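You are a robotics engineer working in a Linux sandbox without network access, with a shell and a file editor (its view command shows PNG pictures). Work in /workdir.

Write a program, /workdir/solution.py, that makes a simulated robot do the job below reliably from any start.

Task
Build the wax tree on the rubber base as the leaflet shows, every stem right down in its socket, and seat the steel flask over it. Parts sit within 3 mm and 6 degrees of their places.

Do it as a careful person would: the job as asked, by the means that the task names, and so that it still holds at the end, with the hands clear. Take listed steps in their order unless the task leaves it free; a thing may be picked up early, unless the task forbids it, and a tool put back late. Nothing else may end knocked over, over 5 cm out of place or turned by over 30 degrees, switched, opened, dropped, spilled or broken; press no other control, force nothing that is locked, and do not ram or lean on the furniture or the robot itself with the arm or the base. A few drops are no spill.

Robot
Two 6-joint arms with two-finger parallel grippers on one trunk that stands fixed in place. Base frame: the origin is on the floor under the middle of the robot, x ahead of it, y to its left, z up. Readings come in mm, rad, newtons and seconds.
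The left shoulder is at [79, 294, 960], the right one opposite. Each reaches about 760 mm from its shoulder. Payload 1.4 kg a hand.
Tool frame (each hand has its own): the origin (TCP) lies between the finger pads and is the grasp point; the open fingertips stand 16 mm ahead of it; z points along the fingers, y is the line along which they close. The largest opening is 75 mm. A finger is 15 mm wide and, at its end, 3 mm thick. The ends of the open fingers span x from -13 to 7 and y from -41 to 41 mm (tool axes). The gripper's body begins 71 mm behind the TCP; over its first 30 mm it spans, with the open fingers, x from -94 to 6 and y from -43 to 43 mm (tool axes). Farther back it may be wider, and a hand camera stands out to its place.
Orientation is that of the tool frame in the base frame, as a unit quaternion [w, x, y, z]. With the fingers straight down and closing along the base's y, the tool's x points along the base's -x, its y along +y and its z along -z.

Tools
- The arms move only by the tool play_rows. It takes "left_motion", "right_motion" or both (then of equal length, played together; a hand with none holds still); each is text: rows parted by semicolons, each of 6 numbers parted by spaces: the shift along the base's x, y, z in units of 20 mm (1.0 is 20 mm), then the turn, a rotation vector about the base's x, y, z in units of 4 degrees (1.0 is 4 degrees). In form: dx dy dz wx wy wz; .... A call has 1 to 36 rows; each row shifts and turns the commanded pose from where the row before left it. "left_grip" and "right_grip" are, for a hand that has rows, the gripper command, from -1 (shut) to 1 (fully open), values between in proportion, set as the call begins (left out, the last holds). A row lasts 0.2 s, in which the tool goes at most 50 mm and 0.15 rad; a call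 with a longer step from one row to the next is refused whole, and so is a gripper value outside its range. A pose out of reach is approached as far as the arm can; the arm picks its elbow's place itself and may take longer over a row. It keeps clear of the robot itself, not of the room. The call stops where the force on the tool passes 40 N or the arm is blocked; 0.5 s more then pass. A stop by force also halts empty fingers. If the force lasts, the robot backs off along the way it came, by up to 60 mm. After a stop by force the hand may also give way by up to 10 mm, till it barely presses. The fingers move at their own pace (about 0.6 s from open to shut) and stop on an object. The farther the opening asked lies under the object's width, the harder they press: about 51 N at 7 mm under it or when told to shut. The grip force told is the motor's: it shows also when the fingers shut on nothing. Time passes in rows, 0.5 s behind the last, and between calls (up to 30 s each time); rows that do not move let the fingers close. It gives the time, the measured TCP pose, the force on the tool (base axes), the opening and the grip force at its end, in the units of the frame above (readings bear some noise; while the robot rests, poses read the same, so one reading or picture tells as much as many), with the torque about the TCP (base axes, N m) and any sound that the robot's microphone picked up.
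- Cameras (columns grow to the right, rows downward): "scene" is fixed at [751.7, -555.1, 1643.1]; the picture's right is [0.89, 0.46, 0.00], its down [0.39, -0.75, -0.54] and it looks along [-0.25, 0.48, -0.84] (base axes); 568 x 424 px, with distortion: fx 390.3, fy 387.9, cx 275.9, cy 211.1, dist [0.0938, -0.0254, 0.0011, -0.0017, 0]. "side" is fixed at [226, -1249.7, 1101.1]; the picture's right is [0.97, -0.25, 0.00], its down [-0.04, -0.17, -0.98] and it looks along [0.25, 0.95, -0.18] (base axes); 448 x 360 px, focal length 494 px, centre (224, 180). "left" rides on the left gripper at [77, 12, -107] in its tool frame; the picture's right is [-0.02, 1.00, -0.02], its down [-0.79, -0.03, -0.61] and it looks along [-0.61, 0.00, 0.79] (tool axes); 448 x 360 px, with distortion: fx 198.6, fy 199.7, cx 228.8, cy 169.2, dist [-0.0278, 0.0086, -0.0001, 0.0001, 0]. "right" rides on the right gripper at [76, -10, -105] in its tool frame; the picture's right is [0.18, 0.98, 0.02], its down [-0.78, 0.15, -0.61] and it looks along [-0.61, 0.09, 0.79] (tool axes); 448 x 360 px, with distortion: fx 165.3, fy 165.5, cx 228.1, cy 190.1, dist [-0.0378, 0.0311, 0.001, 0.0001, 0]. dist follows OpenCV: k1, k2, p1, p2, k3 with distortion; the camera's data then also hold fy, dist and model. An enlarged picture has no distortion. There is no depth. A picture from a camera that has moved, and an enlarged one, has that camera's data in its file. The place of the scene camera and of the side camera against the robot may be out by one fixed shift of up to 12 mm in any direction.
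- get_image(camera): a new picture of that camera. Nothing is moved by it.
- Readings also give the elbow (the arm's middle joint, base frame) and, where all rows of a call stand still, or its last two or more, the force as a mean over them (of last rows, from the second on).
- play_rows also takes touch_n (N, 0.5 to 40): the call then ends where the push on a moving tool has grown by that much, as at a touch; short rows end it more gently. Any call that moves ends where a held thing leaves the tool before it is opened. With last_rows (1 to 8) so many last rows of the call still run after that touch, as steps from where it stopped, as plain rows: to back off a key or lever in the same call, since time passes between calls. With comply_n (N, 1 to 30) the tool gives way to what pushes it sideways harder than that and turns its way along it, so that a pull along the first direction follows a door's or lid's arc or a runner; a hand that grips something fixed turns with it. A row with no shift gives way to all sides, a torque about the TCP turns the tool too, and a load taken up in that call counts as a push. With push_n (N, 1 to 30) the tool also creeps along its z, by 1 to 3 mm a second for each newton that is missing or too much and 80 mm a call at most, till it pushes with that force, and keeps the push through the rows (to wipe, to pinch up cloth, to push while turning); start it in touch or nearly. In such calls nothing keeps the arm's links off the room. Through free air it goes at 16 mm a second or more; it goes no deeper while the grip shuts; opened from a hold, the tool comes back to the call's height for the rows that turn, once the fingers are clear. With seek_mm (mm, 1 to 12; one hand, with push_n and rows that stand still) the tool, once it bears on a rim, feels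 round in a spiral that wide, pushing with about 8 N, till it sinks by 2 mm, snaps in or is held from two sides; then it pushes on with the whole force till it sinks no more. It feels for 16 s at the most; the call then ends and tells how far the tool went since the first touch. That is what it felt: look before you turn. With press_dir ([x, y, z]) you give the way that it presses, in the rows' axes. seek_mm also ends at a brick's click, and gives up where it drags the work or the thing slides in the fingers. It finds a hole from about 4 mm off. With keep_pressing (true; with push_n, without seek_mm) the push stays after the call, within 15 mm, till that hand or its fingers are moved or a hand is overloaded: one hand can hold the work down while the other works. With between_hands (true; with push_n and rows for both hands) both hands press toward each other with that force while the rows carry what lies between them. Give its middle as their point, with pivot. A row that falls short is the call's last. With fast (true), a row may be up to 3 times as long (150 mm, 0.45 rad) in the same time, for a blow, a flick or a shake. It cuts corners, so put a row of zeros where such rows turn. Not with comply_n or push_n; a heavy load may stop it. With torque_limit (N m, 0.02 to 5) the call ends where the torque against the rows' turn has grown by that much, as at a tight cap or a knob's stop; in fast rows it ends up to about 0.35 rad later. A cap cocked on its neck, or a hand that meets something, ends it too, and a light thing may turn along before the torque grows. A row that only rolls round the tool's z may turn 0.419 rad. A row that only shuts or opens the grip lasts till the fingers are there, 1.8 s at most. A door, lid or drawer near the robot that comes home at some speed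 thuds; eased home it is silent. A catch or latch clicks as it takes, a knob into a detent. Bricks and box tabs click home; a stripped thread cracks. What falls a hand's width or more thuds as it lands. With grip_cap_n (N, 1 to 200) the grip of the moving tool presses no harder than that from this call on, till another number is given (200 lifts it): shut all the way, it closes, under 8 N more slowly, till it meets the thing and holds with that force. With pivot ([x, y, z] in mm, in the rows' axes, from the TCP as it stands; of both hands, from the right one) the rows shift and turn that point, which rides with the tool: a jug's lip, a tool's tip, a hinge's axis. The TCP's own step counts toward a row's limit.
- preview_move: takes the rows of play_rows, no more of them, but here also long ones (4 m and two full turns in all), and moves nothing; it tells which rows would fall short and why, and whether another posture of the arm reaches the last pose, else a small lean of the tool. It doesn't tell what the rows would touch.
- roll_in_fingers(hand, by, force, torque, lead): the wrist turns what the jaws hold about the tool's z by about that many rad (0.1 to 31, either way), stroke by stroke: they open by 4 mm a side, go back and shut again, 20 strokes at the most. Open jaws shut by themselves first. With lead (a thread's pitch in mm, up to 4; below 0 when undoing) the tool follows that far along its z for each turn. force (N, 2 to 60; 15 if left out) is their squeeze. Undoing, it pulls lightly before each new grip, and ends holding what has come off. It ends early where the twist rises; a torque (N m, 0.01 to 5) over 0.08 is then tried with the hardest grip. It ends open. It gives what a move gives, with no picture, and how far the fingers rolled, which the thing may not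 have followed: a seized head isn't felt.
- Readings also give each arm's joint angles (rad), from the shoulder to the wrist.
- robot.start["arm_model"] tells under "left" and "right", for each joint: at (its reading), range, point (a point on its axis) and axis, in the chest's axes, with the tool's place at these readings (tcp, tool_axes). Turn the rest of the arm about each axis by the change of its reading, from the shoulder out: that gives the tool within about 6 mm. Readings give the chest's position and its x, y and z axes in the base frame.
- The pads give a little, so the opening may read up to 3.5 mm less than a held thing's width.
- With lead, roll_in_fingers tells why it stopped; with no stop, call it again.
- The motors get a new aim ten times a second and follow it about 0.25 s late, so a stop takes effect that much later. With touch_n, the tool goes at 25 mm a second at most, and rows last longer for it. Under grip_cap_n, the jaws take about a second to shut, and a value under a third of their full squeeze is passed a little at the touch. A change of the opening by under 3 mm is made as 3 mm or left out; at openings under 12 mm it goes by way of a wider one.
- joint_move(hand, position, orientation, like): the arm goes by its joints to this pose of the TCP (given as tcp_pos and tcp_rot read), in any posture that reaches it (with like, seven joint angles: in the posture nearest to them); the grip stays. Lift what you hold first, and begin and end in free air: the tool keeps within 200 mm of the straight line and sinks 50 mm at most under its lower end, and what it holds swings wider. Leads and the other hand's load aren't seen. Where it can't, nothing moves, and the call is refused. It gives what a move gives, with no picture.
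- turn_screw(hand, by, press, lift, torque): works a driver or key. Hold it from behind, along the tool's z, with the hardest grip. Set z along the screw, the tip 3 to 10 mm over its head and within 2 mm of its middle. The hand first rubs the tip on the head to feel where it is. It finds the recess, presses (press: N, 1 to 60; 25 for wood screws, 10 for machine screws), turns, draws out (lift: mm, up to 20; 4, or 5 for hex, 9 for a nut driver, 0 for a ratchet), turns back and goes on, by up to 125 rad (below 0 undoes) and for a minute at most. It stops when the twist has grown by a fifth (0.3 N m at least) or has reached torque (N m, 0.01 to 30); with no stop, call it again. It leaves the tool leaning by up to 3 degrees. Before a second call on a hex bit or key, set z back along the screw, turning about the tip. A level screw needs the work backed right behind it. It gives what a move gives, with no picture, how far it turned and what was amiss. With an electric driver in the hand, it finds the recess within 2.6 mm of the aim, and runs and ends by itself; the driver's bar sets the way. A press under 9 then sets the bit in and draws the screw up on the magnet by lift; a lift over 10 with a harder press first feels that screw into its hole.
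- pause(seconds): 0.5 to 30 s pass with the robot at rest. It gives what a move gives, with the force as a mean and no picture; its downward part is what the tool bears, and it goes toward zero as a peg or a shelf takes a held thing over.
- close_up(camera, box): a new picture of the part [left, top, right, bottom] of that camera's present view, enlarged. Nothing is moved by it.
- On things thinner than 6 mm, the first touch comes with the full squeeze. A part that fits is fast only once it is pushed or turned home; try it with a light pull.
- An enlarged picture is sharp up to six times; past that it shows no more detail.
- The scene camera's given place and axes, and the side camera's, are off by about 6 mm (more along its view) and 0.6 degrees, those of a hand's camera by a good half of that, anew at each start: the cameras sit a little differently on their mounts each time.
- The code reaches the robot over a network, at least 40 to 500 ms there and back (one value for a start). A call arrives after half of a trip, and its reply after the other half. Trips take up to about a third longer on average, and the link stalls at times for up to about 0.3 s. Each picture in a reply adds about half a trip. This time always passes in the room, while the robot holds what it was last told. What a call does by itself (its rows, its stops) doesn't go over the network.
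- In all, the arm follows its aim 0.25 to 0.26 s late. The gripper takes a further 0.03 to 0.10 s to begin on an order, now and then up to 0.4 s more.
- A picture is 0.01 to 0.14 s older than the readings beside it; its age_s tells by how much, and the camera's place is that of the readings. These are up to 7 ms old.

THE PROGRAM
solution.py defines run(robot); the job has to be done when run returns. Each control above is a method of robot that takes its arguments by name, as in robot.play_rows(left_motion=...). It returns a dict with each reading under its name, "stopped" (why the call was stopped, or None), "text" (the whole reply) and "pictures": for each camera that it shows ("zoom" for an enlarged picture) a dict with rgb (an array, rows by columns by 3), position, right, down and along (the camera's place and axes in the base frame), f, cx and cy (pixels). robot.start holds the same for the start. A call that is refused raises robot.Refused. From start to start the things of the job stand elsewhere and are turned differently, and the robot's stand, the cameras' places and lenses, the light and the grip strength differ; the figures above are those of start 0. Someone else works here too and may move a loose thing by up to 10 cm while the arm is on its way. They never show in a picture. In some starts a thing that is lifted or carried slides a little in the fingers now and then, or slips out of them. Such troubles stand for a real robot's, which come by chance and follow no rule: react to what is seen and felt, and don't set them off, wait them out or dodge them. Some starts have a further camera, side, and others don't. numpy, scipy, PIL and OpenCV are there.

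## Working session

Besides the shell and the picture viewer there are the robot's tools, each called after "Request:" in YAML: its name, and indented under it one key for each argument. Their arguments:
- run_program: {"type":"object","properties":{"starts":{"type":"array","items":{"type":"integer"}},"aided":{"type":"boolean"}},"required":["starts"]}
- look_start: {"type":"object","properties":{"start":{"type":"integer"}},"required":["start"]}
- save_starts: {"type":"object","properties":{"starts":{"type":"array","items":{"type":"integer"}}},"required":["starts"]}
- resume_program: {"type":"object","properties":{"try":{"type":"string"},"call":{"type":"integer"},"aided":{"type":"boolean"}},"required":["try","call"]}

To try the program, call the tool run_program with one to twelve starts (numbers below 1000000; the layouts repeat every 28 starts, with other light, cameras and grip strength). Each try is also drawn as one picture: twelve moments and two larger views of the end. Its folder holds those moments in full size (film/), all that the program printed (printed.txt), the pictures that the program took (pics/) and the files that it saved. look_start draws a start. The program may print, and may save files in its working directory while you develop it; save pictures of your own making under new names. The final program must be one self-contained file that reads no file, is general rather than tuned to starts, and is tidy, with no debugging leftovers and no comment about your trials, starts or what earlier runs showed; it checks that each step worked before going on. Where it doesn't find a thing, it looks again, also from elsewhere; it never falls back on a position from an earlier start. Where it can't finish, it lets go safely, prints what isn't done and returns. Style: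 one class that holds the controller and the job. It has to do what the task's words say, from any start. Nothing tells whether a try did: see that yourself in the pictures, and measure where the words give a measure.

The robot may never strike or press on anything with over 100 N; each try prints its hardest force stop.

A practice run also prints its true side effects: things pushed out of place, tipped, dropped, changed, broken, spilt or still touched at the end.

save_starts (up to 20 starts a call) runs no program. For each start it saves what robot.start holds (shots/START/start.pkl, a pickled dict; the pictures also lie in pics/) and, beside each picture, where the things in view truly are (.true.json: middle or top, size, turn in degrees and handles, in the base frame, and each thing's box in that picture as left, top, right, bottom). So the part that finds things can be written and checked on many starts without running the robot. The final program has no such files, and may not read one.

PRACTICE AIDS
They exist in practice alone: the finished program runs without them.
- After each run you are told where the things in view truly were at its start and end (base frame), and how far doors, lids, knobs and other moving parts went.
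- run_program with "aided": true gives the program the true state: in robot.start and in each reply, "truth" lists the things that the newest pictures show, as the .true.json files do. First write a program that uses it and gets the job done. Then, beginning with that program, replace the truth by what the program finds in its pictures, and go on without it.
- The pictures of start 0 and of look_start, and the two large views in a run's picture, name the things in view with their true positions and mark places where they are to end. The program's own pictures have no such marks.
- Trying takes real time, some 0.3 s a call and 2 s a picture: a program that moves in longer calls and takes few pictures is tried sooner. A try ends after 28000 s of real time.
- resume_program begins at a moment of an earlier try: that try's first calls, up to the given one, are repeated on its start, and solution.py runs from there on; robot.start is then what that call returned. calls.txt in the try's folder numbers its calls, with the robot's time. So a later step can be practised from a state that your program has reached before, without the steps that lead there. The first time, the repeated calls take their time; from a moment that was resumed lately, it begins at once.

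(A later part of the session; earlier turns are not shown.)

```bash
cd /workdir && cat src/j_job.py
```

```text
    # ------------------------------------------------------------ finding the parts

    def go_home(self, arm):
        if np.any(arm.goal != arm.home) and not self.is_laden(arm):
            if self.route(arm, arm.home, self.body(arm.other)) is None:
                self.arrive(arm, [tool_at(arm, arm.home)], self.bench.T[:3, 3] + HANDY_PLACE, [], Z)
            self.travel(arm, arm.home)

    def stand_back(self):
        for arm in self.arms * 2:
            with contextlib.suppress(RuntimeError):
                self.go_home(arm)

    def tour(self, thorough):
        """Searches the bench with the hands' cameras from several places; unless thorough, only till all parts are found."""
        for (aside, slant), (arm, side) in itertools.product(((300, 0.3), (50, 0.8)), zip(self.arms, (1, -1))):
            if not arm.load and (thorough or len(self.known()) < len(self.things)):
                ahead = np.mean([HANDY_PLACE] + [self.middle(thing) for thing in self.known()], axis=0)[0]
                with contextlib.suppress(RuntimeError):
                    self.take_post(arm, self.bench.T[:3, 3] + [ahead, side * aside, 0], unit(np.array([-0.25, side * slant, 1])), 330)
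                    self.scan(arm.camera)
                    self.go_home(arm)

    def survey(self):
        """Gets to know the arms, the parts and the free room on the bench."""
        self.scan(self.fixed_cameras[0])
        for arm in self.arms:
            if not arm.friction.any():
                self.look_at_fingers(arm.camera, arm)
                self.scan(arm.camera)
                self.set_opening(arm, 20)
                self.look_at_fingers(arm.camera, arm)
                self.measure_friction(arm)
        self.scan(self.fixed_cameras[0])
        self.tour(True)
        self.surveyed, self.woodwork = True, self.holders()
        log("missing", [thing.kind.name for thing in self.things if not thing.found], "unsure", [thing.kind.name for thing in self.known() if not thing.sure])  # DEV

    def search(self, kind):
        """Looks for a missing part from where the hands are, then with all cameras and from other places."""
        log("SEARCH", kind.name)  # DEV
        for arm in self.arms:
            if self.missing(kind):
                self.scan(arm.camera)
        if self.missing(kind):
            self.stand_back()
        for camera in self.fixed_cameras + [arm.camera for arm in self.arms]:
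            if self.missing(kind):
                self.scan(camera)
        if self.missing(kind):
            self.tour(False)
        for thing in self.missing(kind):
            thing.handled, self.mistakes = True, []

    def arms_for(self, thing):
        """The arms in the order in which they suit a close look at a part."""
        return sorted(itertools.filterfalse(self.is_laden, self.arms), key=lambda arm: (bool(arm.load), np.linalg.norm(arm.foot - self.middle(thing))))

    def inspect(self, thing):
        """Takes a close look at a part and at the room round it."""
        arm = self.arms_for(thing)[0]
        self.go_home(arm.other)
        self.take_post(arm, self.middle(thing), unit(Z + self.random.normal(0, 0.4, 3)), 230 + 130 * (self.failures % 2))
        thing.checked = True
        log("INSPECT", thing.kind.name)  # DEV
        if not self.look(arm.camera, [thing])[0]:
            self.lose(thing)
        self.scan(arm.camera)

    def find_base(self):
        """Finds where the base is and how it is turned."""
        if not self.base.found:
            self.search(BASE)
        for arm in self.arms_for(self.base) * self.base.found:
            tree = self.carried_by(self.base)
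            self.go_home(arm.other)
            self.take_post(arm, self.middle(self.base), unit(Z - 0.6 * X * bool(tree)), 230 if tree else 190)
            if tree:
                self.check_turn(self.base)
            if self.look(arm.camera, [self.base] + tree)[0] if tree else self.read_hole(arm.camera):
                self.base.checked = True
                return
        self.lose(self.base)
        raise RuntimeError("the base is not to be seen")

    def check_tree(self, things):
        """Looks at parts of the tree from several sides, and notes whether they still sit well.

        One that does not show where nothing hides it is missing.
        """
        sightings, misses = np.zeros((2, len(things)))
        self.unsettle(self.base, 2)
        for arm in [arm for arm in self.arms * 4 if not arm.load][:4]:
            due = list(itertools.compress(things, sightings < 2))
            if due:
                focus = np.mean([self.middle(thing) for thing in due], axis=0)
                self.take_post(arm, focus, unit(Z + self.random.normal(0, 0.5, 3)), 170, None,
                               [nearest_few(self.surface(thing), self.middle(thing) + 30 * Z) for thing in due], self.scenery_round(focus))
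                seen = self.look(arm.camera, [*{thing.parent: 0 for thing in things}, *things])[-len(things):]
                sightings += seen
                misses += ~seen & [self.shown(arm.camera, thing) > 0.6 for thing in things]
        for thing, seen, missed in zip(things, sightings, misses):
            thing.checked = True
            log("  tree", thing.kind.name, seen, missed, (self.misfit(thing, thing.seat).all * [1, 1, 1, 57, 57, 57]).round(1))  # DEV
            if seen:
                thing.seated = self.sits_well(thing, 2 * thing.seated) or bool(self.carried_by(thing))
            elif (missed > 1 or not thing.seated) and not self.carried_by(thing):
                self.lose(thing)

    # ------------------------------------------------------------ the job

    def occupant(self, seat):
        return next((thing for thing in self.things if thing.seat is seat and thing.seated), None)

    def steps(self):
        """The leaflet's steps, each as the seats that it fills."""
        yield [sprue_seat(self.base)]
        sprue = self.occupant(sprue_seat(self.base))
        for tier, kind in enumerate(TIERS):
            yield [hub_seat(sprue, tier)]
            yield ring_seats(self.occupant(hub_seat(sprue, tier)), kind)
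        yield [flask_seat(self.base)]

    def open_seats(self):
        """What is left of the first step that is not done."""
        return next(filter(None, ([seat for seat in seats if not self.occupant(seat)] for seats in self.steps())), [])

    def choose_site(self):
        """A place for the base where the hands get at all sides of the tree, or None if they do where it is."""
        spots = np.unique(self.free_spots(self.base, 4) + self.free_spots(self.base, 4, self.small_parts()), axis=0)
        sites = [self.bench_seat(BASE, spot, yaw * DEG) for spot in spots for yaw in range(0, 90, 15)]
        racked = list(filter(self.is_in_rack, self.known()))
        fetching = {arm: sum(min(self.taking_costs(arm, ring, self.world(ring)).min(), 18) / len(racked) for ring in racked) for arm in self.arms}
        costs = [self.site_cost(make_seat(BASE, self.bench, self.base.T, 0), fetching) - 5] + [self.site_cost(site, fetching) for site in sites]
        log("site", np.round([*fetching.values()]), self.base.T[:2, 3].round(), round(costs[0] + 5), round(min(costs[1:], default=0)), sites and sites[np.argmin(costs[1:])].T[:2, 3])  # DEV
        return ([None] + sites)[np.argmin(costs)]

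    def move_base(self, site):
        """Picks up the base, or first a part that lies where the base is to go."""
        for thing in self.small_parts(site):
            spots = [spot for spot in self.free_spots(thing, 30) if np.linalg.norm(spot - site.T[:3, 3]) > 115][:4]
            if spots:
                return self.fetch([self.bench_seat(thing.kind, spot, yaw) for spot in spots for yaw in thing.kind.rests[0].yaws[::3]], [thing])
        self.fetch([site])

    def fetch(self, seats, things=None):
        """Picks up a part for one of some seats, the hardest seat first."""
        kind = seats[0].kind
        things = things or [thing for thing in self.known() if thing.kind is kind and not thing.seated]
        things = [thing for thing in things if thing.seat in seats] or things
        if not things:
            self.search(kind)
            raise RuntimeError(f"a {kind.name} was missing")
        fitting = [self.seat_costs(seat) for seat in seats]
        ways = [self.ways_to_fit(thing, self.world(thing), self.lift_for(thing), fitting) for thing in things]
        costs = np.minimum([[way[0] for way in row] for row in ways], 1000)
        log("costs", costs.min(1).round(), costs.min(0).round())  # DEV
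        i, j = min(zip(*linear_sum_assignment(costs)), key=lambda pair: costs[pair] - 2 * min(50, *map(np.min, fitting[pair[1]].values())))
        thing, (cost, arm, grip) = things[i], ways[i][j]
        if cost < np.inf:
            thing.bound_for = seats[j]
            return self.pick(arm, thing, grip)
        way = (np.inf,)
        if thing.checked and self.is_in_rack(thing):
            way = self.way_to_swivel(thing)
        elif thing.checked and kind in TIERS and abs(self.world(thing)[2, 1]) > 0.9:
            way = self.way_to_draw(thing)
        if way[0] < np.inf:
            return self.draw(thing, *way[1:])
        self.inspect(thing)
        raise RuntimeError(f"no hand could take the {kind.name}")

    def deliver(self, arm):
        """Takes what a hand holds a step nearer to its seat: into it, into the other hand or to a better place."""
        kind, seat = arm.load.kind, arm.load.bound_for
        fitting, direct = self.seat_costs(seat), self.vary(self.fitting_costs(arm, seat, held=True)) + RELAY_COST * (arm.tries // 2)
        passing = self.way_to_pass(arm, fitting) if kind in TIERS and direct.min() > PASSING_COST + min(fitting[arm.other].min(), 20) + 4 else (np.inf,)
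        relay = self.way_to_relay(arm, fitting) if min(direct.min(), passing[0]) > RELAY_COST else (np.inf,)
        log("  direct", direct.min().round(1), "passing", round(passing[0], 1), "relay", round(relay[0], 1))  # DEV
        if min(direct.min(), passing[0], relay[0]) == np.inf:
            self.put_aside(arm)
        elif relay[0] < min(direct.min(), passing[0]):
            self.set_down(arm, *relay[1:])
        elif passing[0] < direct.min():
            self.hand_over(arm, *passing[1:])
        elif seat.parent is self.bench:
            self.set_down(arm, seat, kind.twins[direct.argmin()])
        else:
            self.insert(arm, seat, kind.twins[direct.argmin()])

    def recover(self):
        """After a step has failed: gets the hands clear, and finds out what has become of the parts in question."""
        known = self.known()
        for arm in self.arms:
            if arm.way_out is not None:
                arm.trim = arm.free_trim
                self.back_out(arm)
        for arm in self.arms:
            if arm.load and (arm.width < 0.7 or not self.find_in_hand(arm)):
                if arm.width < 0.35 * arm.grip.width:
                    self.lose(arm.load)
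                else:
                    self.put_aside(arm)
        while self.doubted:
            thing = self.doubted[-1]
            if thing.found and thing.parent is self.bench:
                self.lose(thing)
                for neighbour in filter(self.is_in_rack, self.known() if self.is_in_rack(thing) else ()):
                    self.unsettle(neighbour, 5)
            elif thing.found and thing.parent in self.things:
                self.find_base()
                self.check_tree([thing])
            self.doubted.pop()
        for kind in {thing.kind for thing in known if not thing.found}:
            self.search(kind)
        if self.failures % 3 == 0:
            self.stand_back()

    def next_step(self):
        carrier, seats = next((arm for arm in self.arms if arm.load), None), self.open_seats()
        unchecked = [thing for thing in self.things if thing.kind in TIERS and thing.seated and not thing.checked]
        if not self.surveyed:
            self.survey()
        elif not self.base.checked:
            self.find_base()
        elif carrier and (carrier.load.bound_for.parent is self.bench or carrier.load.bound_for in seats):
            self.deliver(carrier)
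        elif carrier:
            self.put_aside(carrier)
        elif unchecked and seats[0].kind not in TIERS:
            self.find_base()
            self.check_tree(unchecked)
        elif self.base.seated or self.carried_by(self.base) or not (site := self.choose_site()):
            self.fetch(seats)
        else:
            self.move_base(site)

    def build(self):
        """Works through the leaflet till it is done, or till step after step has brought nothing."""
        most = idle = 0
        while self.open_seats() and idle < 30:
            self.checkpoint()  # DEV
            try:
                if self.troubled:
                    self.recover()
                self.troubled = False
                self.next_step()
            except (RuntimeError, self.robot.Refused) as trouble:
                log(f"TROUBLE [{self.robot.n}]", trouble)  # DEV
                self.troubled, self.failures = str(trouble), self.failures + 1
            done = sum(thing.seated for thing in self.things)
            idle, self.failures = (0, 0) if done > most else (idle + 1, self.failures)
            most = max(most, done)

    def finish(self):
        """Puts down what is still held, takes the hands clear and tells how far the job got."""
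        for arm in self.arms * 3:
            with contextlib.suppress(RuntimeError, self.robot.Refused):
                self.back_out(arm)
                if arm.load:
                    self.put_aside(arm)
                self.go_home(arm)
        left = [thing.kind.name for thing in self.things[1:] if not thing.seated]
        print(f"Not done ({self.troubled or 'no headway'}). Not in place: {', '.join(left)}." if left else "The tree is built and the flask is seated.")


def run(robot):
    builder = WaxTreeBuilder(robot)
    try:
        builder.build()
    finally:
        builder.finish()
```

```bash
cd /workdir && cat src/h_hand.py
```

```text
    # ------------------------------------------------------------ taking and letting go

    def travel(self, arm, q):
        path = self.route(arm, q, self.body(arm.other))
        if path is None:
            raise RuntimeError(f"no clear way for the {arm.name} arm")
        arm.free_trim = arm.trim
        self.follow(arm, path)

    def arrive(self, arm, poses, focus, watched, across):
        """Takes a hand to the first of the poses that it will work in, and posts the other hand to watch.

        watched lists parts and where they will be.
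        """
        postures = joints(arm, np.array(poses))
        path = self.route(arm, postures[0])
        if path is None:
            raise RuntimeError(f"no clear way for the {arm.name} arm")
        scenery = self.scenery_round(focus) + self.arm_scenery(arm, postures[-1], 2.5) + [prop(thing.kind.shape, T) for thing, T in watched if thing is arm.load]
        groups = [nearest_few(apply(T, thing.kind.studs), focus) for thing, T in watched]
        distance = max([190] + [3.2 * thing.kind.shape.radius for thing, _ in watched])
        body = bulk(arm, np.vstack([path[::3], postures]), 0, arm.width)
        self.take_post(arm.other, focus, across, distance, body, groups, scenery, apply(body.T @ arm.load.T, arm.load.kind.studs) if self.is_laden(arm) else ())
        self.travel(arm, postures[0])

    def observe(self, arm, thing, marks=(), strict=False):
        """Looks at a part with both hands' cameras, and at the parts that mark its seat.

        One of those has to show, and so has the part, unless it goes out of sight on its way
        into the seat. If strict, it has to show to the working hand unless something hides it.
        """
        before, sightings, proof = self.belief(), [], 0
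        for camera in (arm.camera, arm.other.camera):
            thing.proof = 0
            sightings.append(self.look(camera, [*marks, thing]))
            proof += thing.proof
        seen = np.any(sightings, axis=0)
        if strict and not sightings[0][-1] and self.shown(arm.camera, thing) > 0.7:
            seen[-1] = False
        entering = marks and arm.load and self.misfit(thing, thing.bound_for).height < thing.bound_for.depth
        hidden = entering and not seen[-1] and all(self.shown(watcher.camera, thing) < 0.5 for watcher in self.arms)
        lacking = [thing] * (proof < 0 or not (seen[-1] or hidden)) + list(marks[-1:]) * (not seen[:-1].any())
        if lacking:
            self.return_to(before)
            self.doubted += lacking
            self.snags.append(self.world(arm.other.camera)[:3, 3])
            raise RuntimeError(f"the {lacking[0].kind.name} is not where it was")

    def make_up(self, arm, share):
        """Aims from now on so as to make up for a share of what the joints have missed."""
        arm.trim = np.clip(arm.trim + share * (arm.goal - arm.q), -arm.errors[0] - 0.13, -arm.errors[0] + 0.13)

    def come_again(self, arm, T, run_up):
        """Backs off and comes to T anew, so that the joints stop as they did the last time."""
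        q = joints(arm, T)
        self.follow(arm, [*straight_path(arm, tool_at(arm, arm.goal), tool_at(arm, q + run_up), 4), *np.linspace(q + run_up, q, 8)])
        self.note_arrival(arm, q + run_up)  # DEV

    def back_out(self, arm):
        """Leaves a tight place by the way that was noted for it."""
        way, arm.way_out = arm.way_out, None
        if way is not None:
            self.slide(arm, shift(way) @ tool_at(arm, arm.goal), 3 + np.linalg.norm(way) / 40)

    def dock(self, arm, thing, grip):
        """Brings open fingers round a part. Gives how far they are off the grip, between the pads."""
        def off_by(height, strict=False):
            self.unsettle(thing, 0.5)
            self.observe(arm, thing, strict=strict)
            miss = difference(shift(height * Z) @ self.world(thing) @ grip.T @ shift(10 * Z), arm.T @ shift(10 * Z))
            log(f"  dock [{self.robot.n}]", height, miss[:3].round(1), (miss[3:] / DEG).round(), "F", arm.force.round())  # DEV
            return miss

        tolerance = np.r_[np.array([1.3, 1.8, 1.3]) * max(thing.kind.catch, 1 if grip.width else 1.6), np.full(3, 0.1 if grip.rough else 0.06)]
        self.snags.append(self.world(arm.camera)[:3, 3])
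        miss = off_by(0, self.failures < 4) + STANDOFF * np.eye(6)[2]
        if np.any(np.abs(miss) > [20, 20, 20, 0.35, 0.35, 0.35]) or not self.has_room(arm, thing, self.world(thing) @ grip.T, grip.width, grip.opening):
            raise RuntimeError(f"the {thing.kind.name} lies otherwise than it seemed")
        hover, back = grip.hover, Z if grip.hover else -arm.T[:3, 2]
        run_up, unloaded = run_up_for(arm, self.world(thing) @ grip.T, 12 * back), arm.force
        arm.way_out = STANDOFF * back
        self.make_up(arm, 1)
        trim, up, short = arm.trim, np.r_[arm.T[2, :3], 0, 0, 0], 0
        for attempt in range(10):
            self.come_again(arm, shift(hover * Z) @ self.world(thing) @ grip.T, run_up)
            miss, push = off_by(hover), (arm.force - unloaded) @ back
            if np.all(np.abs(miss - up * np.clip(up @ miss, -hover / 4, hover / 4)) < tolerance * (1 + 0.12 * attempt + (push > 6))):
                if hover:
                    self.slide(arm, shift(-(hover + grip.press + short + up @ miss) * Z) @ tool_at(arm, arm.goal), 2)
                    miss = off_by(0)
                    short = np.clip(up @ miss, 0, 3)
                if not hover or np.all(np.abs(miss - up * np.clip(up @ miss, -grip.press, 0)) < tolerance * [2, 1.6, 2 + grip.press * (0.25 + 0.1 * attempt), 2, 2, 2]):
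                    self.snags.pop()
                    return miss
                if up @ miss > 7:
                    break
            elif push > 8 or np.linalg.norm(arm.motion[:3, :6] @ (arm.trim - trim)) > 18:
                break
            else:
                self.make_up(arm, 0.7)
        raise RuntimeError(f"the {arm.name} hand does not get round the {thing.kind.name}")

    def grasp(self, arm, thing, grip):
        """Shuts a hand that stands off a part on it."""
        miss, arm.grip, arm.tries = self.dock(arm, thing, grip), grip, 0
        self.follow(arm, 4 * [arm.goal], **{f"{arm.name}_grip": -1.0, "grip_cap_n": thing.kind.squeeze})
        log("  closed", arm.width, self.reply[f"{arm.name}_gripper_force"])  # DEV
        if not 0.35 * grip.width < arm.width < grip.width + (7 if grip.rough or thing.kind in (BASE, FLASK) else 0.5):
            self.doubted.append(thing)
            self.release(arm)
            raise RuntimeError(f"the {arm.name} hand did not get hold of the {thing.kind.name}")
        self.assume(thing, arm, inverse(nudge(grip.T @ shift(10 * Z), miss * [1, 0, 1, 0, 1, 0]) @ shift(-10 * Z)), spread(0.3, grip.rough * np.array([4, 10, 4])))
        arm.load, thing.seat, thing.seated, thing.handled = thing, None, False, True
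        self.unsettle(thing, 3)

    def approach(self, arm, thing, grip, lift):
        """Brings a hand to where it stands off a part, and the other hand to watch."""
        T = self.world(thing) @ grip.T
        log("PICK" if grip.width else "DRAW", thing.kind.name, self.middle(thing).round(), arm.name, round(grip.width, 1), inverse(grip.T)[:3, 2:].T.ravel().round(1), "pitch", round(np.arcsin(min(-T[2, 2], 1)) / DEG), *[lift.round()] * (not grip.width))  # DEV
        self.set_opening(arm, grip.width + grip.opening)
        sight = T[:3, :3] @ unit(arm.mount[:3, 3])
        self.arrive(arm, [T @ shift(-STANDOFF * Z), shift(lift) @ T, T], apply(T, 10 * Z), [(thing, self.world(thing))], skew(sight))
        if thing.parent is self.bench and thing.kind not in (BASE, FLASK):
            self.check_turn(thing)

    def draw(self, thing, arm, hook, pull):
        """Moves a ring with the fingertips, and looks where it has got to."""
        self.approach(arm, thing, hook, pull)
        thing.handled |= not thing.rest.holder
        self.dock(arm, thing, hook)
        self.slide(arm, shift(pull) @ tool_at(arm, arm.goal), 3)
        log("  drawn", (arm.T[:3, 3] - tool_at(arm, arm.goal)[:3, 3]).round(1), arm.force.round())  # DEV
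        self.back_out(arm)
        before = thing.T
        self.lose(thing)
        self.search(thing.kind)
        thing.checked = thing.found and np.dot(gap(before, thing.T), (1, 50)) > 15
        if not thing.checked:
            raise RuntimeError(f"the {thing.kind.name} did not follow the fingers")

    def is_stuck(self, arm):
        """Whether the rack has come up with a ring: then the hand feels its weight, and the stem does not show."""
        if self.robot.pause(seconds=1)[f"{arm.name}_ft_force"][2] > -1.8:
            return False
        stem = apply(self.world(arm.load), arm.load.kind.tip + np.outer((1, 4, 7), Z))
        self.take_post(arm.other, stem[0], [X, Y], 170, None, 2 * [stem], self.scenery_round(stem[0]) + self.arm_scenery(arm, arm.q, 2.5))
        arm.load.proof = 0
        self.look(arm.other.camera, [arm.load])
        log("STUCK?", arm.load.proof)  # DEV
        return arm.load.proof < 1

    def pick(self, arm, thing, grip):
        lift, in_rack = self.lift_for(thing), self.is_in_rack(thing)
        self.approach(arm, thing, grip, lift)
        self.grasp(arm, thing, grip)
        start, arm.way_out = tool_at(arm, arm.goal), lift
        self.back_out(arm)
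        if in_rack and self.is_stuck(arm):
            self.slide(arm, start, 2)
            self.lose(thing)
            self.release(arm)
            raise RuntimeError(f"the {thing.kind.name} stuck in the rack")
        if self.is_laden(arm):
            self.make_up(arm, 0.8)
            self.follow(arm, 3 * [arm.goal])
        self.observe(arm, thing)
        self.make_up(arm, 0.8)
        log("  in hand", (difference(grip.T, inverse(thing.T)) * [1, 1, 1, 57, 57, 57]).round(1))  # DEV

    def hand_over(self, giver, offer, grip):
        taker, thing = giver.other, giver.load
        log("PASS", *self.note, grip.width, inverse(grip.T)[:3, 2:].T.ravel().round(1))  # DEV
        self.set_opening(taker, grip.width + grip.opening)
        self.arrive(giver, [tool_at(giver, offer)], apply(tool_at(giver, offer), 10 * Z), [], Z)
        self.observe(giver, thing)
        self.travel(taker, joints(taker, self.world(thing) @ grip.T @ shift(-STANDOFF * Z)))
        self.grasp(taker, thing, grip)
        taker.way_out = None
        self.release(giver)
        self.observe(taker, thing)
        log("  in hand", (difference(grip.T, inverse(thing.T)) * [1, 1, 1, 57, 57, 57]).round(1))  # DEV

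    def release(self, arm):
        """Opens a hand and draws it back."""
        self.relax(arm)
        self.follow(arm, [arm.goal])
        arm.load, arm.way_out = None, -STANDOFF * arm.T[:3, 2]
        self.set_opening(arm, arm.width + min(arm.grip.opening, OPEN_TO_LEAVE))
        self.back_out(arm)

    def set_down(self, arm, seat, twin):
        """Lays what a hand holds on the bench."""
        thing, T = arm.load, self.bench.T @ seat.T @ twin
        log("SET", thing.kind.name, T[:3, 3], arm.name)  # DEV
        self.arrive(arm, [shift(height * Z) @ T @ inverse(thing.T) for height in (25, 0)], T[:3, 3], [(thing, T)], Z)
        self.observe(arm, thing)
        for camera in (arm.camera, arm.other.camera):
            self.get_bearings(camera, 2)
        self.make_up(arm, 1)
        arm.way_out = 30 * Z
        self.slide(arm, shift(-3 * Z) @ T @ inverse(thing.T), 2.5)
        self.assume(thing, self.bench, seat.T, seat.rest.doubt / 9)
        thing.rest, thing.seat, thing.seated = seat.rest, seat, thing is self.base
        self.release(arm)
        self.observe(arm, thing)

    def put_aside(self, arm):
        """Lets what a hand holds go just over a free place of the bench, however it may come to lie."""
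        thing, body = arm.load, self.body(arm)
        low = min(self.surface(thing)[:, 2].min(), hand_studs(body)[..., 2].min() - 3) - self.bench.T[2, 3]
        middle = self.middle(thing) * [1, 1, 0]
        poses = np.array([shift(spot + (2 - low) * Z) @ turn(yaw * Z) @ shift(-middle) @ arm.T
                          for spot in self.free_spots(thing, 8) for yaw in np.arange(0, 360, 15) * DEG])
        costs = self.grip_costs(arm, poses, arm.width, 0, 25 * Z, OPEN_TO_LEAVE, self.obstacles())
        log("ASIDE", thing.kind.name, costs.min())  # DEV
        if costs.min() == np.inf:
            self.go_home(arm)
            raise RuntimeError(f"no place to put the {thing.kind.name}")
        T = poses[self.vary(costs).argmin()]
        self.arrive(arm, [shift(25 * Z) @ T, T], T[:3, 3], [], Z)
        self.slide(arm, T, 3)
        self.lose(thing)
        self.release(arm)

    # ------------------------------------------------------------ fitting

    def misfit(self, thing, seat):
        """How far a part's tip is beside and above its place in a seat, and by how much the part leans and is twisted."""
        tip = shift(thing.kind.tip)
        miss = min((difference(self.world(seat.parent) @ seat.T @ twin @ tip, self.world(thing) @ tip) for twin in thing.kind.twins),
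                   key=lambda miss: miss[3:] @ miss[3:])
        return Record(aside=np.hypot(*miss[:2]), height=miss[2], lean=np.hypot(*miss[3:5]), twist=abs(miss[5]),
                      all=miss,  # DEV
                      )

    def sits_well(self, thing, grace=0):
        """Whether a part is right down in its seat and not twisted by more than a few degrees."""
        miss = self.misfit(thing, thing.seat)
        return miss.aside < (5 if thing.kind is FLASK else 2.8) and miss.height < 2.5 and (thing.kind is FLASK or miss.twist < (3 + max(thing.refits, grace)) * DEG)

    def check_fit(self, arm, thing, seat, touched):
        hubs = [hub for hub in self.things if hub.kind is HUB and hub.seated]
        self.unsettle(thing, touched)
        self.unsettle(seat.parent, touched)
        self.observe(arm, thing, (hubs or [self.base]) * (thing.kind is HUB) + [seat.parent])
        self.note_fit(arm, thing, seat)  # DEV
        return self.misfit(thing, seat)

    def insert(self, arm, seat, twin):
        """Brings what a hand holds over a seat and down into it. Lets go only once it is seen to be in."""
        thing, kind = arm.load, arm.load.kind
        log("INSERT", kind.name, arm.name, (self.world(seat.parent) @ seat.T)[:3, 2])  # DEV

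        def tool(height):
            return self.world(seat.parent) @ seat.T @ twin @ shift(height * Z) @ inverse(thing.T)

        mouth = tool(seat.depth) @ thing.T
        focus, axis = apply(mouth, kind.tip), mouth[:3, 2]
        across = unit(np.cross(axis, (tool(seat.depth) @ arm.mount)[:3, 3] - focus))
        watched = [(thing, tool(height) @ thing.T) for height in {seat.depth, seat.clear}] + [(seat.parent, self.world(seat.parent))]
        self.arrive(arm, [tool(seat.clear + 22), tool(0), tool(seat.depth)], focus, watched, across)
        self.check_fit(arm, thing, seat, 0.5)
        self.make_up(arm, 1)
        if not self.line_up(arm, seat, tool):
            self.base.checked, arm.tries = False, arm.tries + 1
            raise RuntimeError(f"the {kind.name} does not go in")
        self.attach(thing, seat.parent)
        thing.seat, thing.checked = seat, False
        self.release(arm)
        self.check_fit(arm, thing, seat, 2)
        thing.seated = self.sits_well(thing)
        if not thing.seated:
            thing.refits += 1
            raise RuntimeError(f"the {kind.name} sits badly")

    def line_up(self, arm, seat, tool):
        """Comes to a seat's mouth again and again till the part is right over it, then pushes it home. Tells whether it went in."""
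        thing, axis = arm.load, self.world(seat)[:3, 2]
        height, run_up, held_off = seat.clear + 2, run_up_for(arm, tool(seat.depth), 12 * axis), 0
        for attempt in range(18):
            arm.way_out = (seat.clear + 22 - height) * axis
            self.come_again(arm, tool(height), run_up)
            miss = self.check_fit(arm, thing, seat, 0.2)
            held_off = (held_off + 1) * (miss.height > height + 4)
            if held_off > 2 or not self.has_room(arm, thing, tool(0), arm.width, 0, slack=2.5):
                break
            if height > seat.depth + 2 and miss.aside < 4:
                height = max(height - 28, seat.depth + 2)
            elif miss.aside < thing.kind.catch * (0.8 + 0.03 * attempt) and miss.lean < 3 * DEG and not held_off:
                if self.push_home(arm, seat, tool):
                    return True
                continue
            self.make_up(arm, 0.6)
        return False

    def push_home(self, arm, seat, tool):
        """Pushes a part that hovers over its seat down, circling where it catches. Draws it out again if that fails or the seat gives way."""
        thing, place = arm.load, self.world(seat)
        axis, miss, stuck, stalls = place[:3, 2], self.misfit(thing, seat), False, 0
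        aim = seat.depth - 5.5
        T = shift((aim - miss.height) * axis) @ tool_at(arm, arm.goal)
        while stalls < 3 and max(miss.aside, gap(place, self.world(seat))[0] - 1) < 1.5 + thing.kind.catch:
            arm.way_out = (seat.clear + 22 - aim) * axis
            self.slide(arm, T, 1.8 if aim > seat.depth - 12 else 3)
            if stuck:
                self.wiggle(arm, self.world(thing), 1.5 + 0.7 * stalls, (1 if thing.kind in TIERS else 4 + 1.5 * stalls) * DEG)
            before, miss = miss, self.check_fit(arm, thing, seat, 1 + stuck)
            if aim < 0 and miss.height < 1.5 + 0.4 * stalls:
                return True
            stuck = miss.height > max(aim + 2.5, 1.5)
            stalls += stuck and miss.height > before.height - 1.5
            aim = max(miss.height - (3.5 + stalls if stuck else 5 if miss.height > seat.depth - 4.5 else 20), -2 - stalls)
            T = tool(aim)
            if thing.kind is SPRUE:  # the bare base may slide, and only a straight push gets past its rubber lip
                T = pressing(arm, tool(miss.height - 2), self.world(thing)[:3, 3], -(1.2 + stalls) * axis) if stuck else T
                place = self.world(seat)
        self.slide(arm, tool(seat.depth + 5), 3)
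        return False
```

```bash
cd /workdir && cat src/i_plan.py src/g_move.py
```

```text
    # ------------------------------------------------------------ choosing grips and places

    def vary(self, costs):
        """Costs, upset the more the more steps have just failed, so that the next try differs."""
        return costs + min(self.failures, 4) * (2 * self.random.random() + self.random.random(np.shape(costs)))

    def snag_costs(self, eyes):
        """What it costs to have a hand's camera near where it was when one of the last steps failed."""
        return sum(8 * np.exp(-np.sum((eyes[..., :3, 3] - snag) ** 2, axis=-1) / 50 ** 2) for snag in self.snags[-8:])

    def grip_costs(self, arm, tools, widths, cost, lift, opening, obstacles, held=False, wary=False):
        """Adds what it costs to have the tool at each pose, to come or go with open fingers and to lift.

        A grip that is held already may do with smaller margins. A wary hand keeps out of
        room that has not been seen to be free, unless looking again and again has not helped.
        """
        stages = joints(arm, np.array([tools, tools @ shift(-STANDOFF * Z), shift(lift) @ tools]))
        spare, deepest = leeway(arm, stages).min(0), 5 + 15 * max(self.failures - 1, 0) if wary else np.inf
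        cost = cost + np.where(spare > 0.02 - 0.06 * held, 0.25 / np.maximum(spare, 0.02), np.inf)
        if wary:
            cost = cost + self.snag_costs(tools @ shift(-STANDOFF * Z) @ arm.mount)
        for q, weight in zip(stages, (10, 5, 3)):
            live = np.isfinite(cost)
            if live.any():
                spans = [np.broadcast_to(span, live.shape)[live] for span in (widths, widths + opening)]
                room, dip = self.clearance(bulk(arm, q[live], *spans), obstacles)
                cost[live] += np.where((room > 1 - 1.5 * held) & (dip < deepest), weight / np.clip(room, 1, 25), np.inf) + np.sqrt(dip)
        return cost

    def has_room(self, arm, thing, T, width, opening, slack=1):
        """Whether a hand can get to a pose round a part that is not quite where it was planned."""
        q = joints(arm, T)
        return leeway(arm, q) > -0.05 * slack and self.clearance(bulk(arm, q, width, width + opening), self.obstacles(thing))[0][0] > -0.5 * slack ** 2

    def lift_for(self, thing):
        return (45 if thing.kind is FLASK else 30) * Z if thing.parent is self.bench else (thing.seat.clear + 20) * self.world(thing)[:3, 2]

    def taking_costs(self, arm, thing, T, lift=30 * Z):
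        kind, grips = thing.kind, thing.kind.grips
        costs = np.where(grips.rough & (self.is_in_rack(thing) or thing.parent in self.things), np.inf, own_costs(kind))
        return self.grip_costs(arm, T @ kind.twins[:, None] @ grips.T, grips.width, costs, lift, grips.opening, self.obstacles(thing), wary=True)

    def fitting_costs(self, arm, seat, tree=(), gone=(), held=False):
        """What each twin of each grip, or of the grip that is held, costs at a seat. The hand's camera should see the part's tip."""
        kind, T = seat.kind, self.world(seat.parent) @ seat.T
        grips = Record(T=inverse(arm.load.T)[None], width=arm.width, rough=arm.grip.rough) if held else kind.grips
        tools, ousted = T @ kind.twins[:, None] @ grips.T, [thing for thing in self.things if thing.seat is seat or thing.kind is kind is BASE]
        obstacles = self.obstacles(*ousted, *gone) + [apply(item.T, studs(item.shape, 5)) for item in tree]
        if seat.parent is self.bench:
            return self.grip_costs(arm, tools, grips.width, 0, 25 * Z, OPEN_TO_LEAVE, obstacles, held)
        if kind is HUB:  # the palm has to keep well off the sprue's top
            obstacles.append(apply(self.world(seat.parent), SPRUE.studs + 8 * Z))
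        cost = self.grip_costs(arm, tools, grips.width, np.where(grips.rough, np.inf, 0), (seat.clear + 22) * T[:3, 2], OPEN_TO_LEAVE, obstacles, held)
        live = np.isfinite(cost)
        if kind is not FLASK:
            cost += 10 * ~in_view(arm.camera.lens, (inverse(tools @ arm.mount) @ T @ shift(kind.tip - 15 * Z))[..., :3, 3], 0.02)
        if kind in TIERS and live.any():
            marks = apply(T, kind.tip + seat.depth * Z + np.array([(0, y, z) for y in (-4, 4) for z in (2, 9)]))
            tree = tree or [item for item in self.scenery() if item.owner and item.owner.seat and item.owner not in ousted]
            cost[live] += 10 * (1 - visible_share(marks, (tools[live] @ arm.mount)[:, :3, 3], tree))
        return cost

    def ways_to_fit(self, thing, T, lift, fitting):
        """For each seat, given its fitting costs: the cheapest way to get a part there from T, as (cost, arm, grip)."""
        kind, ways = thing.kind, [[] for _ in fitting]
        for arm in self.arms:
            taking = self.vary(self.taking_costs(arm, thing, T, lift))
            for costs, found in zip(fitting, ways):
                onward = np.minimum(onward_costs(arm, kind, taking.min(0), costs), relay_costs(kind))
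                found.append(((taking + onward).min(), arm, cheapest(kind, kind.grips, taking + onward)))
        return [min(found, key=lambda way: way[0]) for found in ways]

    def seat_costs(self, seat):
        return {arm: self.fitting_costs(arm, seat).min(0) for arm in self.arms}

    def meeting(self, giver, costs):
        """The cheapest way to pass on what a hand holds, given what each grip costs the other: (cost, the giver's posture, that grip)."""
        taker, kind = giver.other, giver.load.kind
        offers = np.tile(np.eye(4), (50000, 1, 1))
        offers[:, :3, :3] = Rotation.random(len(offers), self.random).as_matrix()
        offers[:, :3, 3] = self.random.uniform([280, -150, 80], [540, 150, 320], (len(offers), 3)) + self.bench.T[:3, 3]
        giving = joints(giver, np.array([offers, offers @ shift(-STANDOFF * Z)]))
        live = leeway(giver, giving).min(0) > 0.25
        offers, giving, obstacles, best = offers[live], giving[:, live], self.obstacles(), (np.inf, None, None)
        ease = 0.08 * np.abs(giving[0] - giver.goal).sum(1)
        ease += (offers[:, 2, 3] - self.bench.T[2, 3] - 80) / 150 + 2 * np.exp(-self.room_for()[cells(offers[:, :3, 3])] / 30)  # best low over the bare bench
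        for _ in range(40):
            cost, grip = PASSING_COST + costs.min(), cheapest(kind, kind.grips, costs)
            if cost + 2 >= best[0]:
                break
            costs.flat[costs.argmin()] = np.inf
            taking = joints(taker, np.array([offers @ giver.load.T @ grip.T @ shift(-back * Z) for back in (0, STANDOFF)]))
            spare = np.minimum(leeway(taker, taking), leeway(giver, giving)).min(0)
            effort = cost + ease + 0.3 / np.maximum(spare, 0.01)
            for n in np.argsort(effort)[:min(25, np.sum((spare > 0.1) & (effort + 0.5 < best[0])))]:
                bodies = bulk(giver, giving[:, n], 0, giver.width), bulk(taker, taking[:, n], 0, 30)
                rooms, dips = np.hstack([self.clearance(body, obstacles) for body in bodies])
                least = min(rooms.min() - 15, arms_distance(*bodies).min())
                total = effort[n] + 25 / np.clip(least, 1e-3, 30) + dips.max() / 5
                if least > 3 and total < best[0]:
                    best = total, giving[0, n], grip
                    self.note = round(cost, 1), round(least), offers[n, :3, 3].round()  # DEV
        return best

    def way_to_pass(self, giver, fitting):
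        """The cheapest meeting from which a ring gets to its seat: in the other hand or, if need be, by being passed back."""
        kind = giver.load.kind
        costs = self.vary(passing_costs(giver, kind, giver.load.T, giver.width, min(giver.grip.opening, OPEN_TO_LEAVE)))
        way = self.meeting(giver, costs + fitting[giver.other])
        if way[0] > RELAY_COST - 8:
            way = self.meeting(giver, costs + onward_costs(giver.other, kind, costs.min(0), fitting))
        return way

    def room_for(self, *things):
        """For each cell of the bench, how far it is from all but some parts and the bare top."""
        free = cv2.morphologyEx((self.bare > 1).astype(np.uint8), cv2.MORPH_CLOSE, np.ones((3, 3)))
        for points in self.obstacles(*things):
            free[cells(points)] = 0
        return CELL * cv2.distanceTransform(free, cv2.DIST_L2, 5)

    def way_to_swivel(self, thing):
        """The cheapest way to swivel a ring that stands in the rack: (cost, arm, prod, push)."""
        T, ways = self.world(thing), []
        for arm in self.arms:
            costs = self.vary(self.grip_costs(arm, T @ thing.kind.twins[:, None] @ PRODS.T, 0, 0, 0 * Z, 0, self.obstacles(thing), wary=True))
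            prod = cheapest(thing.kind, PRODS, costs)
            ways.append((costs.min(), arm, prod, -13 * np.sign(prod.T[1, 3]) * T[:3, 1]))
        return min(ways, key=lambda way: way[0])

    def way_to_draw(self, thing):
        """The cheapest way to draw a lying ring nearer and into the open: (cost, arm, hook, pull)."""
        kind, T, room, obstacles, best = thing.kind, self.world(thing), self.room_for(thing), self.obstacles(thing), (np.inf,)
        tools = T @ kind.twins[:, None] @ hooks(kind).T
        for arm, angle in itertools.product(self.arms, range(0, 360, 15)):
            pulls = apply(turn(angle * DEG * Z), np.outer(range(0, 76, 15), X))
            costs = np.where((tools[..., :3, 2] @ unit(pulls[1]) < -0.4) | (tools[..., 2, 2] < -0.8), 0, np.inf)  # a low hand can only pull toward itself
            rooms = np.minimum(room[cells(T[:3, 3] + pulls)], 60)
            reach = np.linalg.norm((T[:3, 3] + pulls - arm.foot)[:, :2], axis=1)
            bother = 0.4 * (np.maximum(reach - EASY_REACH, 0) + np.maximum(OFF_TRUNK - T[0, 3] - pulls[:, 0], 0)) - 0.3 * rooms
            for k in range(1, len(pulls)):
                if rooms[k] < min(rooms[0] - 3, 20) or bother[k:].min() >= bother[0]:
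                    break
                costs = np.maximum(costs, self.grip_costs(arm, tools, 0, hooks(kind).cost, pulls[k], 0, obstacles, wary=True))
                if k > 1 and bother[k] < bother[0]:
                    total = self.vary(2 * costs + bother[k])
                    best = min(best, (total.min(), arm, cheapest(kind, hooks(kind), total), pulls[k]), key=lambda way: way[0])
        return best

    def free_spots(self, thing, count, movable=()):
        """Places on the bare bench with room for a part, well apart, the handiest for both arms first."""
        room = self.room_for(thing, *movable) - min(thing.kind.shape.radius, 57)
        cost = np.where(room > 8, np.linalg.norm(BENCH_GRID - HANDY_PLACE, axis=-1) - 2 * np.minimum(room, 45), np.inf)
        spots = []
        while len(spots) < count and cost.min() < np.inf:
            spots.append(BENCH_GRID.reshape(-1, 3)[cost.argmin()])
            cost[np.linalg.norm(BENCH_GRID - spots[-1], axis=-1) < 40] = np.inf
        return spots

    def bench_seat(self, kind, spot, yaw, rest=None):
        rest = rest or kind.rests[0]
        return Record(rest=rest, **vars(make_seat(kind, self.bench, shift(spot - FALL_HEIGHT * (rest in kind.falls) * Z) @ turn(yaw * Z) @ rest.T, 0)))

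    def way_to_relay(self, arm, fitting):
        """The cheapest place to set a part down so that it can be taken anew with a grip that suits its seat: (cost, place, twin)."""
        thing, best = arm.load, (np.inf,)
        rests = thing.kind.rests[:1] + [thing.rest] * (thing.kind not in TIERS and thing.rest in thing.kind.falls)
        for spot, (rest, yaw) in itertools.product(self.free_spots(thing, 5), [(rest, yaw) for rest in rests for yaw in rest.yaws[::2]]):
            place = self.bench_seat(thing.kind, spot, yaw, rest)
            costs = self.fitting_costs(arm, place, held=True)
            if costs.min() < np.inf:
                cost = 12 + costs.min() + self.ways_to_fit(thing, self.bench.T @ place.T, 30 * Z, [fitting])[0][0]
                best = min(best, (cost, place, thing.kind.twins[costs.argmin()]), key=lambda way: way[0])
        return best

    def small_parts(self, site=None):
        """The hubs and rings that lie loose on the bench, or only those that lie on a site for the base."""
        return [thing for thing in self.known() if thing.parent is self.bench and thing.kind in (HUB, *TIERS) and not thing.rest.holder
                and (not site or np.linalg.norm((self.surface(thing) - self.world(site)[:3, 3])[:, :2], axis=1).min() < 64)]

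    def site_cost(self, site, fetching):
        """How hard it would be to clear a site, to build the tree there and to watch that. fetching is what a ring costs each hand."""
        base, blockers = Record(parent=self.bench, T=site.T), self.small_parts(site)
        sprue = sprue_seat(base)
        hub = hub_seat(sprue, 0)
        tree = [prop(seat.kind.shape, self.world(seat)) for seat in (site, sprue, hub)]
        costs = [min(70, *[(self.fitting_costs(arm, seat, tree[:parts], [self.base, *blockers]) + own_costs(seat.kind)).min()
                           + 2 * fetching[arm] * (seat.parent is hub) for arm in self.arms])
                 for seat, parts in [(flask_seat(base), 1), (hub, 2)] + [(seat, 3) for seat in ring_seats(hub, TIERS[0])]]
        distance = max(np.linalg.norm((site.T[:3, 3] - arm.foot)[:2]) for arm in self.arms)
        return sum(costs) + sum(4 if thing.kind is HUB else 10 for thing in blockers) + max(distance - 500, 0) / 12
    # ------------------------------------------------------------ keeping clear

    def body(self, arm):
        return bulk(arm, arm.q, 0, arm.width)

    def is_laden(self, arm):
        """Whether an arm carries something that makes it sag and has to stay upright."""
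        return bool(arm.load) and arm.load.kind in (BASE, FLASK)

    def obstacles(self, *but):
        """Points on all that stands on the bench, part by part."""
        return [self.surface(thing) for thing in self.known(*but, *[arm.load for arm in self.arms])]

    def headroom(self, points):
        """Height of points over the bench and the holders."""
        tops = self.clutter[cells(points)]
        return points[..., 2] - self.bench.T[2, 3] - np.where(tops < LEVELS[2], tops, RACK_HEIGHT)

    def dip(self, points, radii=0):
        """How deep each set of points reaches into room where something might stand. Few things are tall, so it counts less high up."""
        height = points[..., 2] - self.bench.T[2, 3]
        return ((self.clutter[cells(points)] + radii - height) * np.minimum(np.exp(1 - height / 90), 1)).max(-1, initial=0)

    def clearance(self, body, obstacles, rival=None):
        """For each posture of an arm: its distance from what is known, and how deep it dips into what is not."""
        hand = hand_studs(body)
        room = np.minimum((self.headroom(hand) + GRAZE).min(1), (self.headroom(body.balls) - body.radii).min(1) - 3)
        room = np.minimum(room, trunk_distance(body))
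        if rival:
            room = np.minimum(room, arms_distance(body, rival))
            obstacles = obstacles + list(hand_studs(rival))
        for points in obstacles:
            middle = points.mean(0)
            near = hand_distance(body, [middle])[:, 0] < np.linalg.norm(points - middle, axis=1).max() + np.where(room > 0, 30, -np.inf)
            room[near] = np.minimum(room[near], hand_distance(body, points, near).min(1))
        if obstacles:
            room = np.minimum(room, arm_distance(body, np.vstack(obstacles)) - 5)
        return room, np.maximum(self.dip(hand[:, GRAZE == 0]), self.dip(body.balls, body.radii))

    def route(self, arm, q, rival=None):
        """A clear path to a posture, or None. If no plain way is clear, ways that swerve at random are tried."""
        obstacles, best = self.obstacles(), (np.inf, None)
        nearest = KDTree(np.vstack(obstacles + (list(hand_studs(rival)) if rival else []) + [np.zeros(3)]))
        for swerve, height, drawn_in in itertools.product(np.linspace(0, 0.3, 1 if self.is_laden(arm) else 10), (0, 70, 120, 180, 250, 330), (0, 90, 250)):
            if drawn_in and best[0] < 25 or swerve and best[0] < np.inf:
                continue
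            vias = [raised(arm, end + self.random.normal(0, swerve, 6), self.bench.T[2, 3] + height, drawn_in) for end in (arm.goal, q)]
            path = eased_path(arm, [arm.goal, *vias, q], TRAVEL_PACE)
            body = bulk(arm, path, arm.width, arm.width)
            room, dip = self.clearance(body, obstacles, rival)
            low = apply(body.T @ arm.load.T, arm.load.kind.studs) if arm.load else apply(body.T, [16 * Z])
            if arm.load:
                room = np.minimum(room, np.minimum(nearest.query(low, distance_upper_bound=60)[0] - (18 if self.is_laden(arm) else 4), self.headroom(low)).min(1))
            dip = np.maximum(dip, self.dip(low))
            cost = 0.1 * len(path) + np.sum(np.maximum(1 - room / 28, 0) ** 2) * 8 + dip.sum() / 15
            if room[-1] < -1.5 and not height + drawn_in + swerve: log("  END", room[-1].round(1), self.clearance(body, [])[0][-1].round(1), self.clearance(body, obstacles)[0][-1].round(1), rival and arms_distance(body, rival)[-1].round(1))  # DEV
            if room.min() > min(8, room[0] - 1.5, max(room[-1], -14 * self.is_laden(arm)) - 1.5) and cost < best[0]:
                best = cost, path
        return best[1]

    # ------------------------------------------------------------ moving

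    def play(self, arm, aims, **options):
        """Sends postures as rows. The robot rounds each row, so the sum of what was sent is kept."""
        rows = []
        for T in tool_at(arm, np.array(aims)):
            distance, angle = gap(arm.sent, T)
            for left in range(int(max(distance / 48, angle / 0.145)) + 1, 0, -1):
                step, spin = np.round((T[:3, 3] - arm.sent[:3, 3]) / left, 1), np.round(rotvec(T @ inverse(arm.sent)) / left, 3)
                arm.sent = pose((turn(spin) @ arm.sent)[:3, :3], arm.sent[:3, 3] + step)
                rows.append(" ".join(f"{value:.6f}" for value in np.r_[step / 20, spin / (4 * DEG)]))
        for first in range(0, len(rows), 36):
            reply = self.robot.play_rows(**{f"{arm.name}_motion": ";".join(rows[first:first + 36])}, **options)
            self.take_readings(reply)
            self.reply = reply  # DEV
            reason = reply["stopped"] or next((value for key, value in reply.items() if "out of reach" in key), None)
            if reason:
                self.start_afresh(arm, reply)
                raise RuntimeError(f"the {arm.name} arm was stopped: {reason}")

    def start_afresh(self, arm, reply):
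        """After a stop it is unknown how far the command had got, so it is set to where the arm is."""
        arm.sent = tool_pose(reply, arm.name)
        with contextlib.suppress(self.robot.Refused):
            self.take_readings(self.robot.joint_move(hand=arm.name, position=reply[f"{arm.name}_tcp_pos"], orientation=reply[f"{arm.name}_tcp_rot"],
                                                     like=reply[f"{arm.name}_joint angles"]))
        self.relax(arm)

    def relax(self, arm):
        """Makes the place where an arm has come to rest its goal, so that it presses on nothing."""
        arm.goal, arm.trim, arm.lead = arm.q, arm.read - arm.q, np.zeros(6)

    def follow(self, arm, postures, **options):
        """Moves through postures, one a row, leading each joint by as much as its friction holds it back."""
        if overreach(arm, np.array(postures)) > max(0.07, overreach(arm, arm.goal) + 0.03):
            raise RuntimeError(f"the {arm.name} arm does not reach that far")
        aims = []
        for q in postures:
            friction = arm.friction * [1, stretch(arm, q) / stretch(arm, arm.home), 1, 1, 1, 1]
            arm.lead, arm.goal = np.clip(arm.lead + 4 * (q - arm.goal), -friction, friction), q
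            aims.append(np.clip(q + arm.lead + arm.trim, arm.ends[0] + 0.015, arm.ends[1] - 0.015))
        self.play(arm, aims + aims[-1:], **options)

    def slide(self, arm, T, pace=4.0):
        self.follow(arm, straight_path(arm, tool_at(arm, arm.goal), T, pace))

    def wiggle(self, arm, about, radius, twist):
        """Spirals the tool out and in again round the z of a frame, twisting to and fro about it."""
        T, share = tool_at(arm, arm.goal), np.linspace(0, 1, 30)
        waves = np.sin(np.pi * share) ** 0.5 * np.array([np.cos(8 * np.pi * share), np.sin(8 * np.pi * share), np.sin(6 * np.pi * share)])
        self.follow(arm, [joints(arm, nudge(about, np.r_[radius * x, radius * y, 0, 0, 0, twist * z]) @ inverse(about) @ T) for x, y, z in waves.T])

    def set_opening(self, arm, width):
        self.follow(arm, [arm.goal], **{f"{arm.name}_grip": float(np.clip(width / 37.5 - 1, -1, 1))})

    def measure_friction(self, arm):
        """Comes to one posture from both sides: half the difference is what each joint's friction holds back."""
        centre, stops = arm.goal, []
        for side in (1, -1, 1, -1):
            self.follow(arm, [centre + side * share * np.array([0.05, -0.05, 0.06, -0.06, -0.06, 0.06]) for share in (0.5, 1, 1, *np.linspace(1, 0, 8))])
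            stops.append(side * arm.read)
        arm.friction = np.abs(np.mean(stops, axis=0))

    def take_post(self, arm, focus, across, distance=190, rival=None, groups=(), scenery=(), loads=()):
        """Moves a hand, clear of the other arm and of where its load will be, to where its camera has a good view of a point.

        Each group of points should show among the scenery, best when seen along across: a direction, or the axes of a plane.
        """
        q, eye = np.vstack([arm.goal, arm.lookouts.q]), np.concatenate([[self.world(arm.camera)], arm.lookouts.eye])
        seen = apply(inverse(eye), focus + 30 * np.vstack([np.eye(3), -np.eye(3)]))
        own = [prop(shape, pose()) for shape in (fingers(arm.width), fingers(0), PALM_SHAPE)] + [prop(thing.kind.shape, thing.T) for thing in self.carried_by(arm)]
        own = np.vstack([apply(inverse(arm.mount) @ item.T, item.shape.points)[item.shape.faces] for item in own])
        sees = in_view(arm.camera.lens, seen, 0.03).all(1)
        sees[sees] = (first_hits(own, seen[sees].reshape(-1, 3)).reshape(-1, 6) == 0).all(1)
        sight = eye[:, :3, 3] - focus
        cost = np.abs(np.linalg.norm(sight, axis=1) - distance) / 130 + 12 * ~sees + 0.5 * np.abs(q - arm.goal) @ [1, 1, 0.6, 0.3, 0.3, 0.2]
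        cost += 4 * (1 - np.linalg.norm(unit(sight) @ np.atleast_2d(across).T, axis=1))
        cost = self.vary(cost + self.snag_costs(eye) * (self.failures > 0))
        cost[0] -= 1
        shortlist = np.r_[np.argsort(cost)[:250], np.argsort(cost)[250::40]]
        room, dip = self.clearance(bulk(arm, q[shortlist], 0, 75), [*self.obstacles(), *loads], rival or self.body(arm.other))
        shortlist, cost = shortlist[room > 25], (cost[shortlist] + dip / 1.5 + 30 / np.maximum(room, 1))[room > 25]
        for points in groups:
            framed = in_view(arm.camera.lens, apply(inverse(eye[shortlist]), points), 0.05).mean(1)
            cost += 5 * (2 - framed - visible_share(points, eye[shortlist, :3, 3], scenery))
        for index in shortlist[np.argsort(cost)[:6]]:
            if index == 0:
                return
            path = self.route(arm, q[index], self.body(arm.other))
            if path is not None:
                arm.trim = -arm.errors[0]
                return self.follow(arm, path)
        raise RuntimeError(f"the {arm.name} arm finds no way to make room")
```

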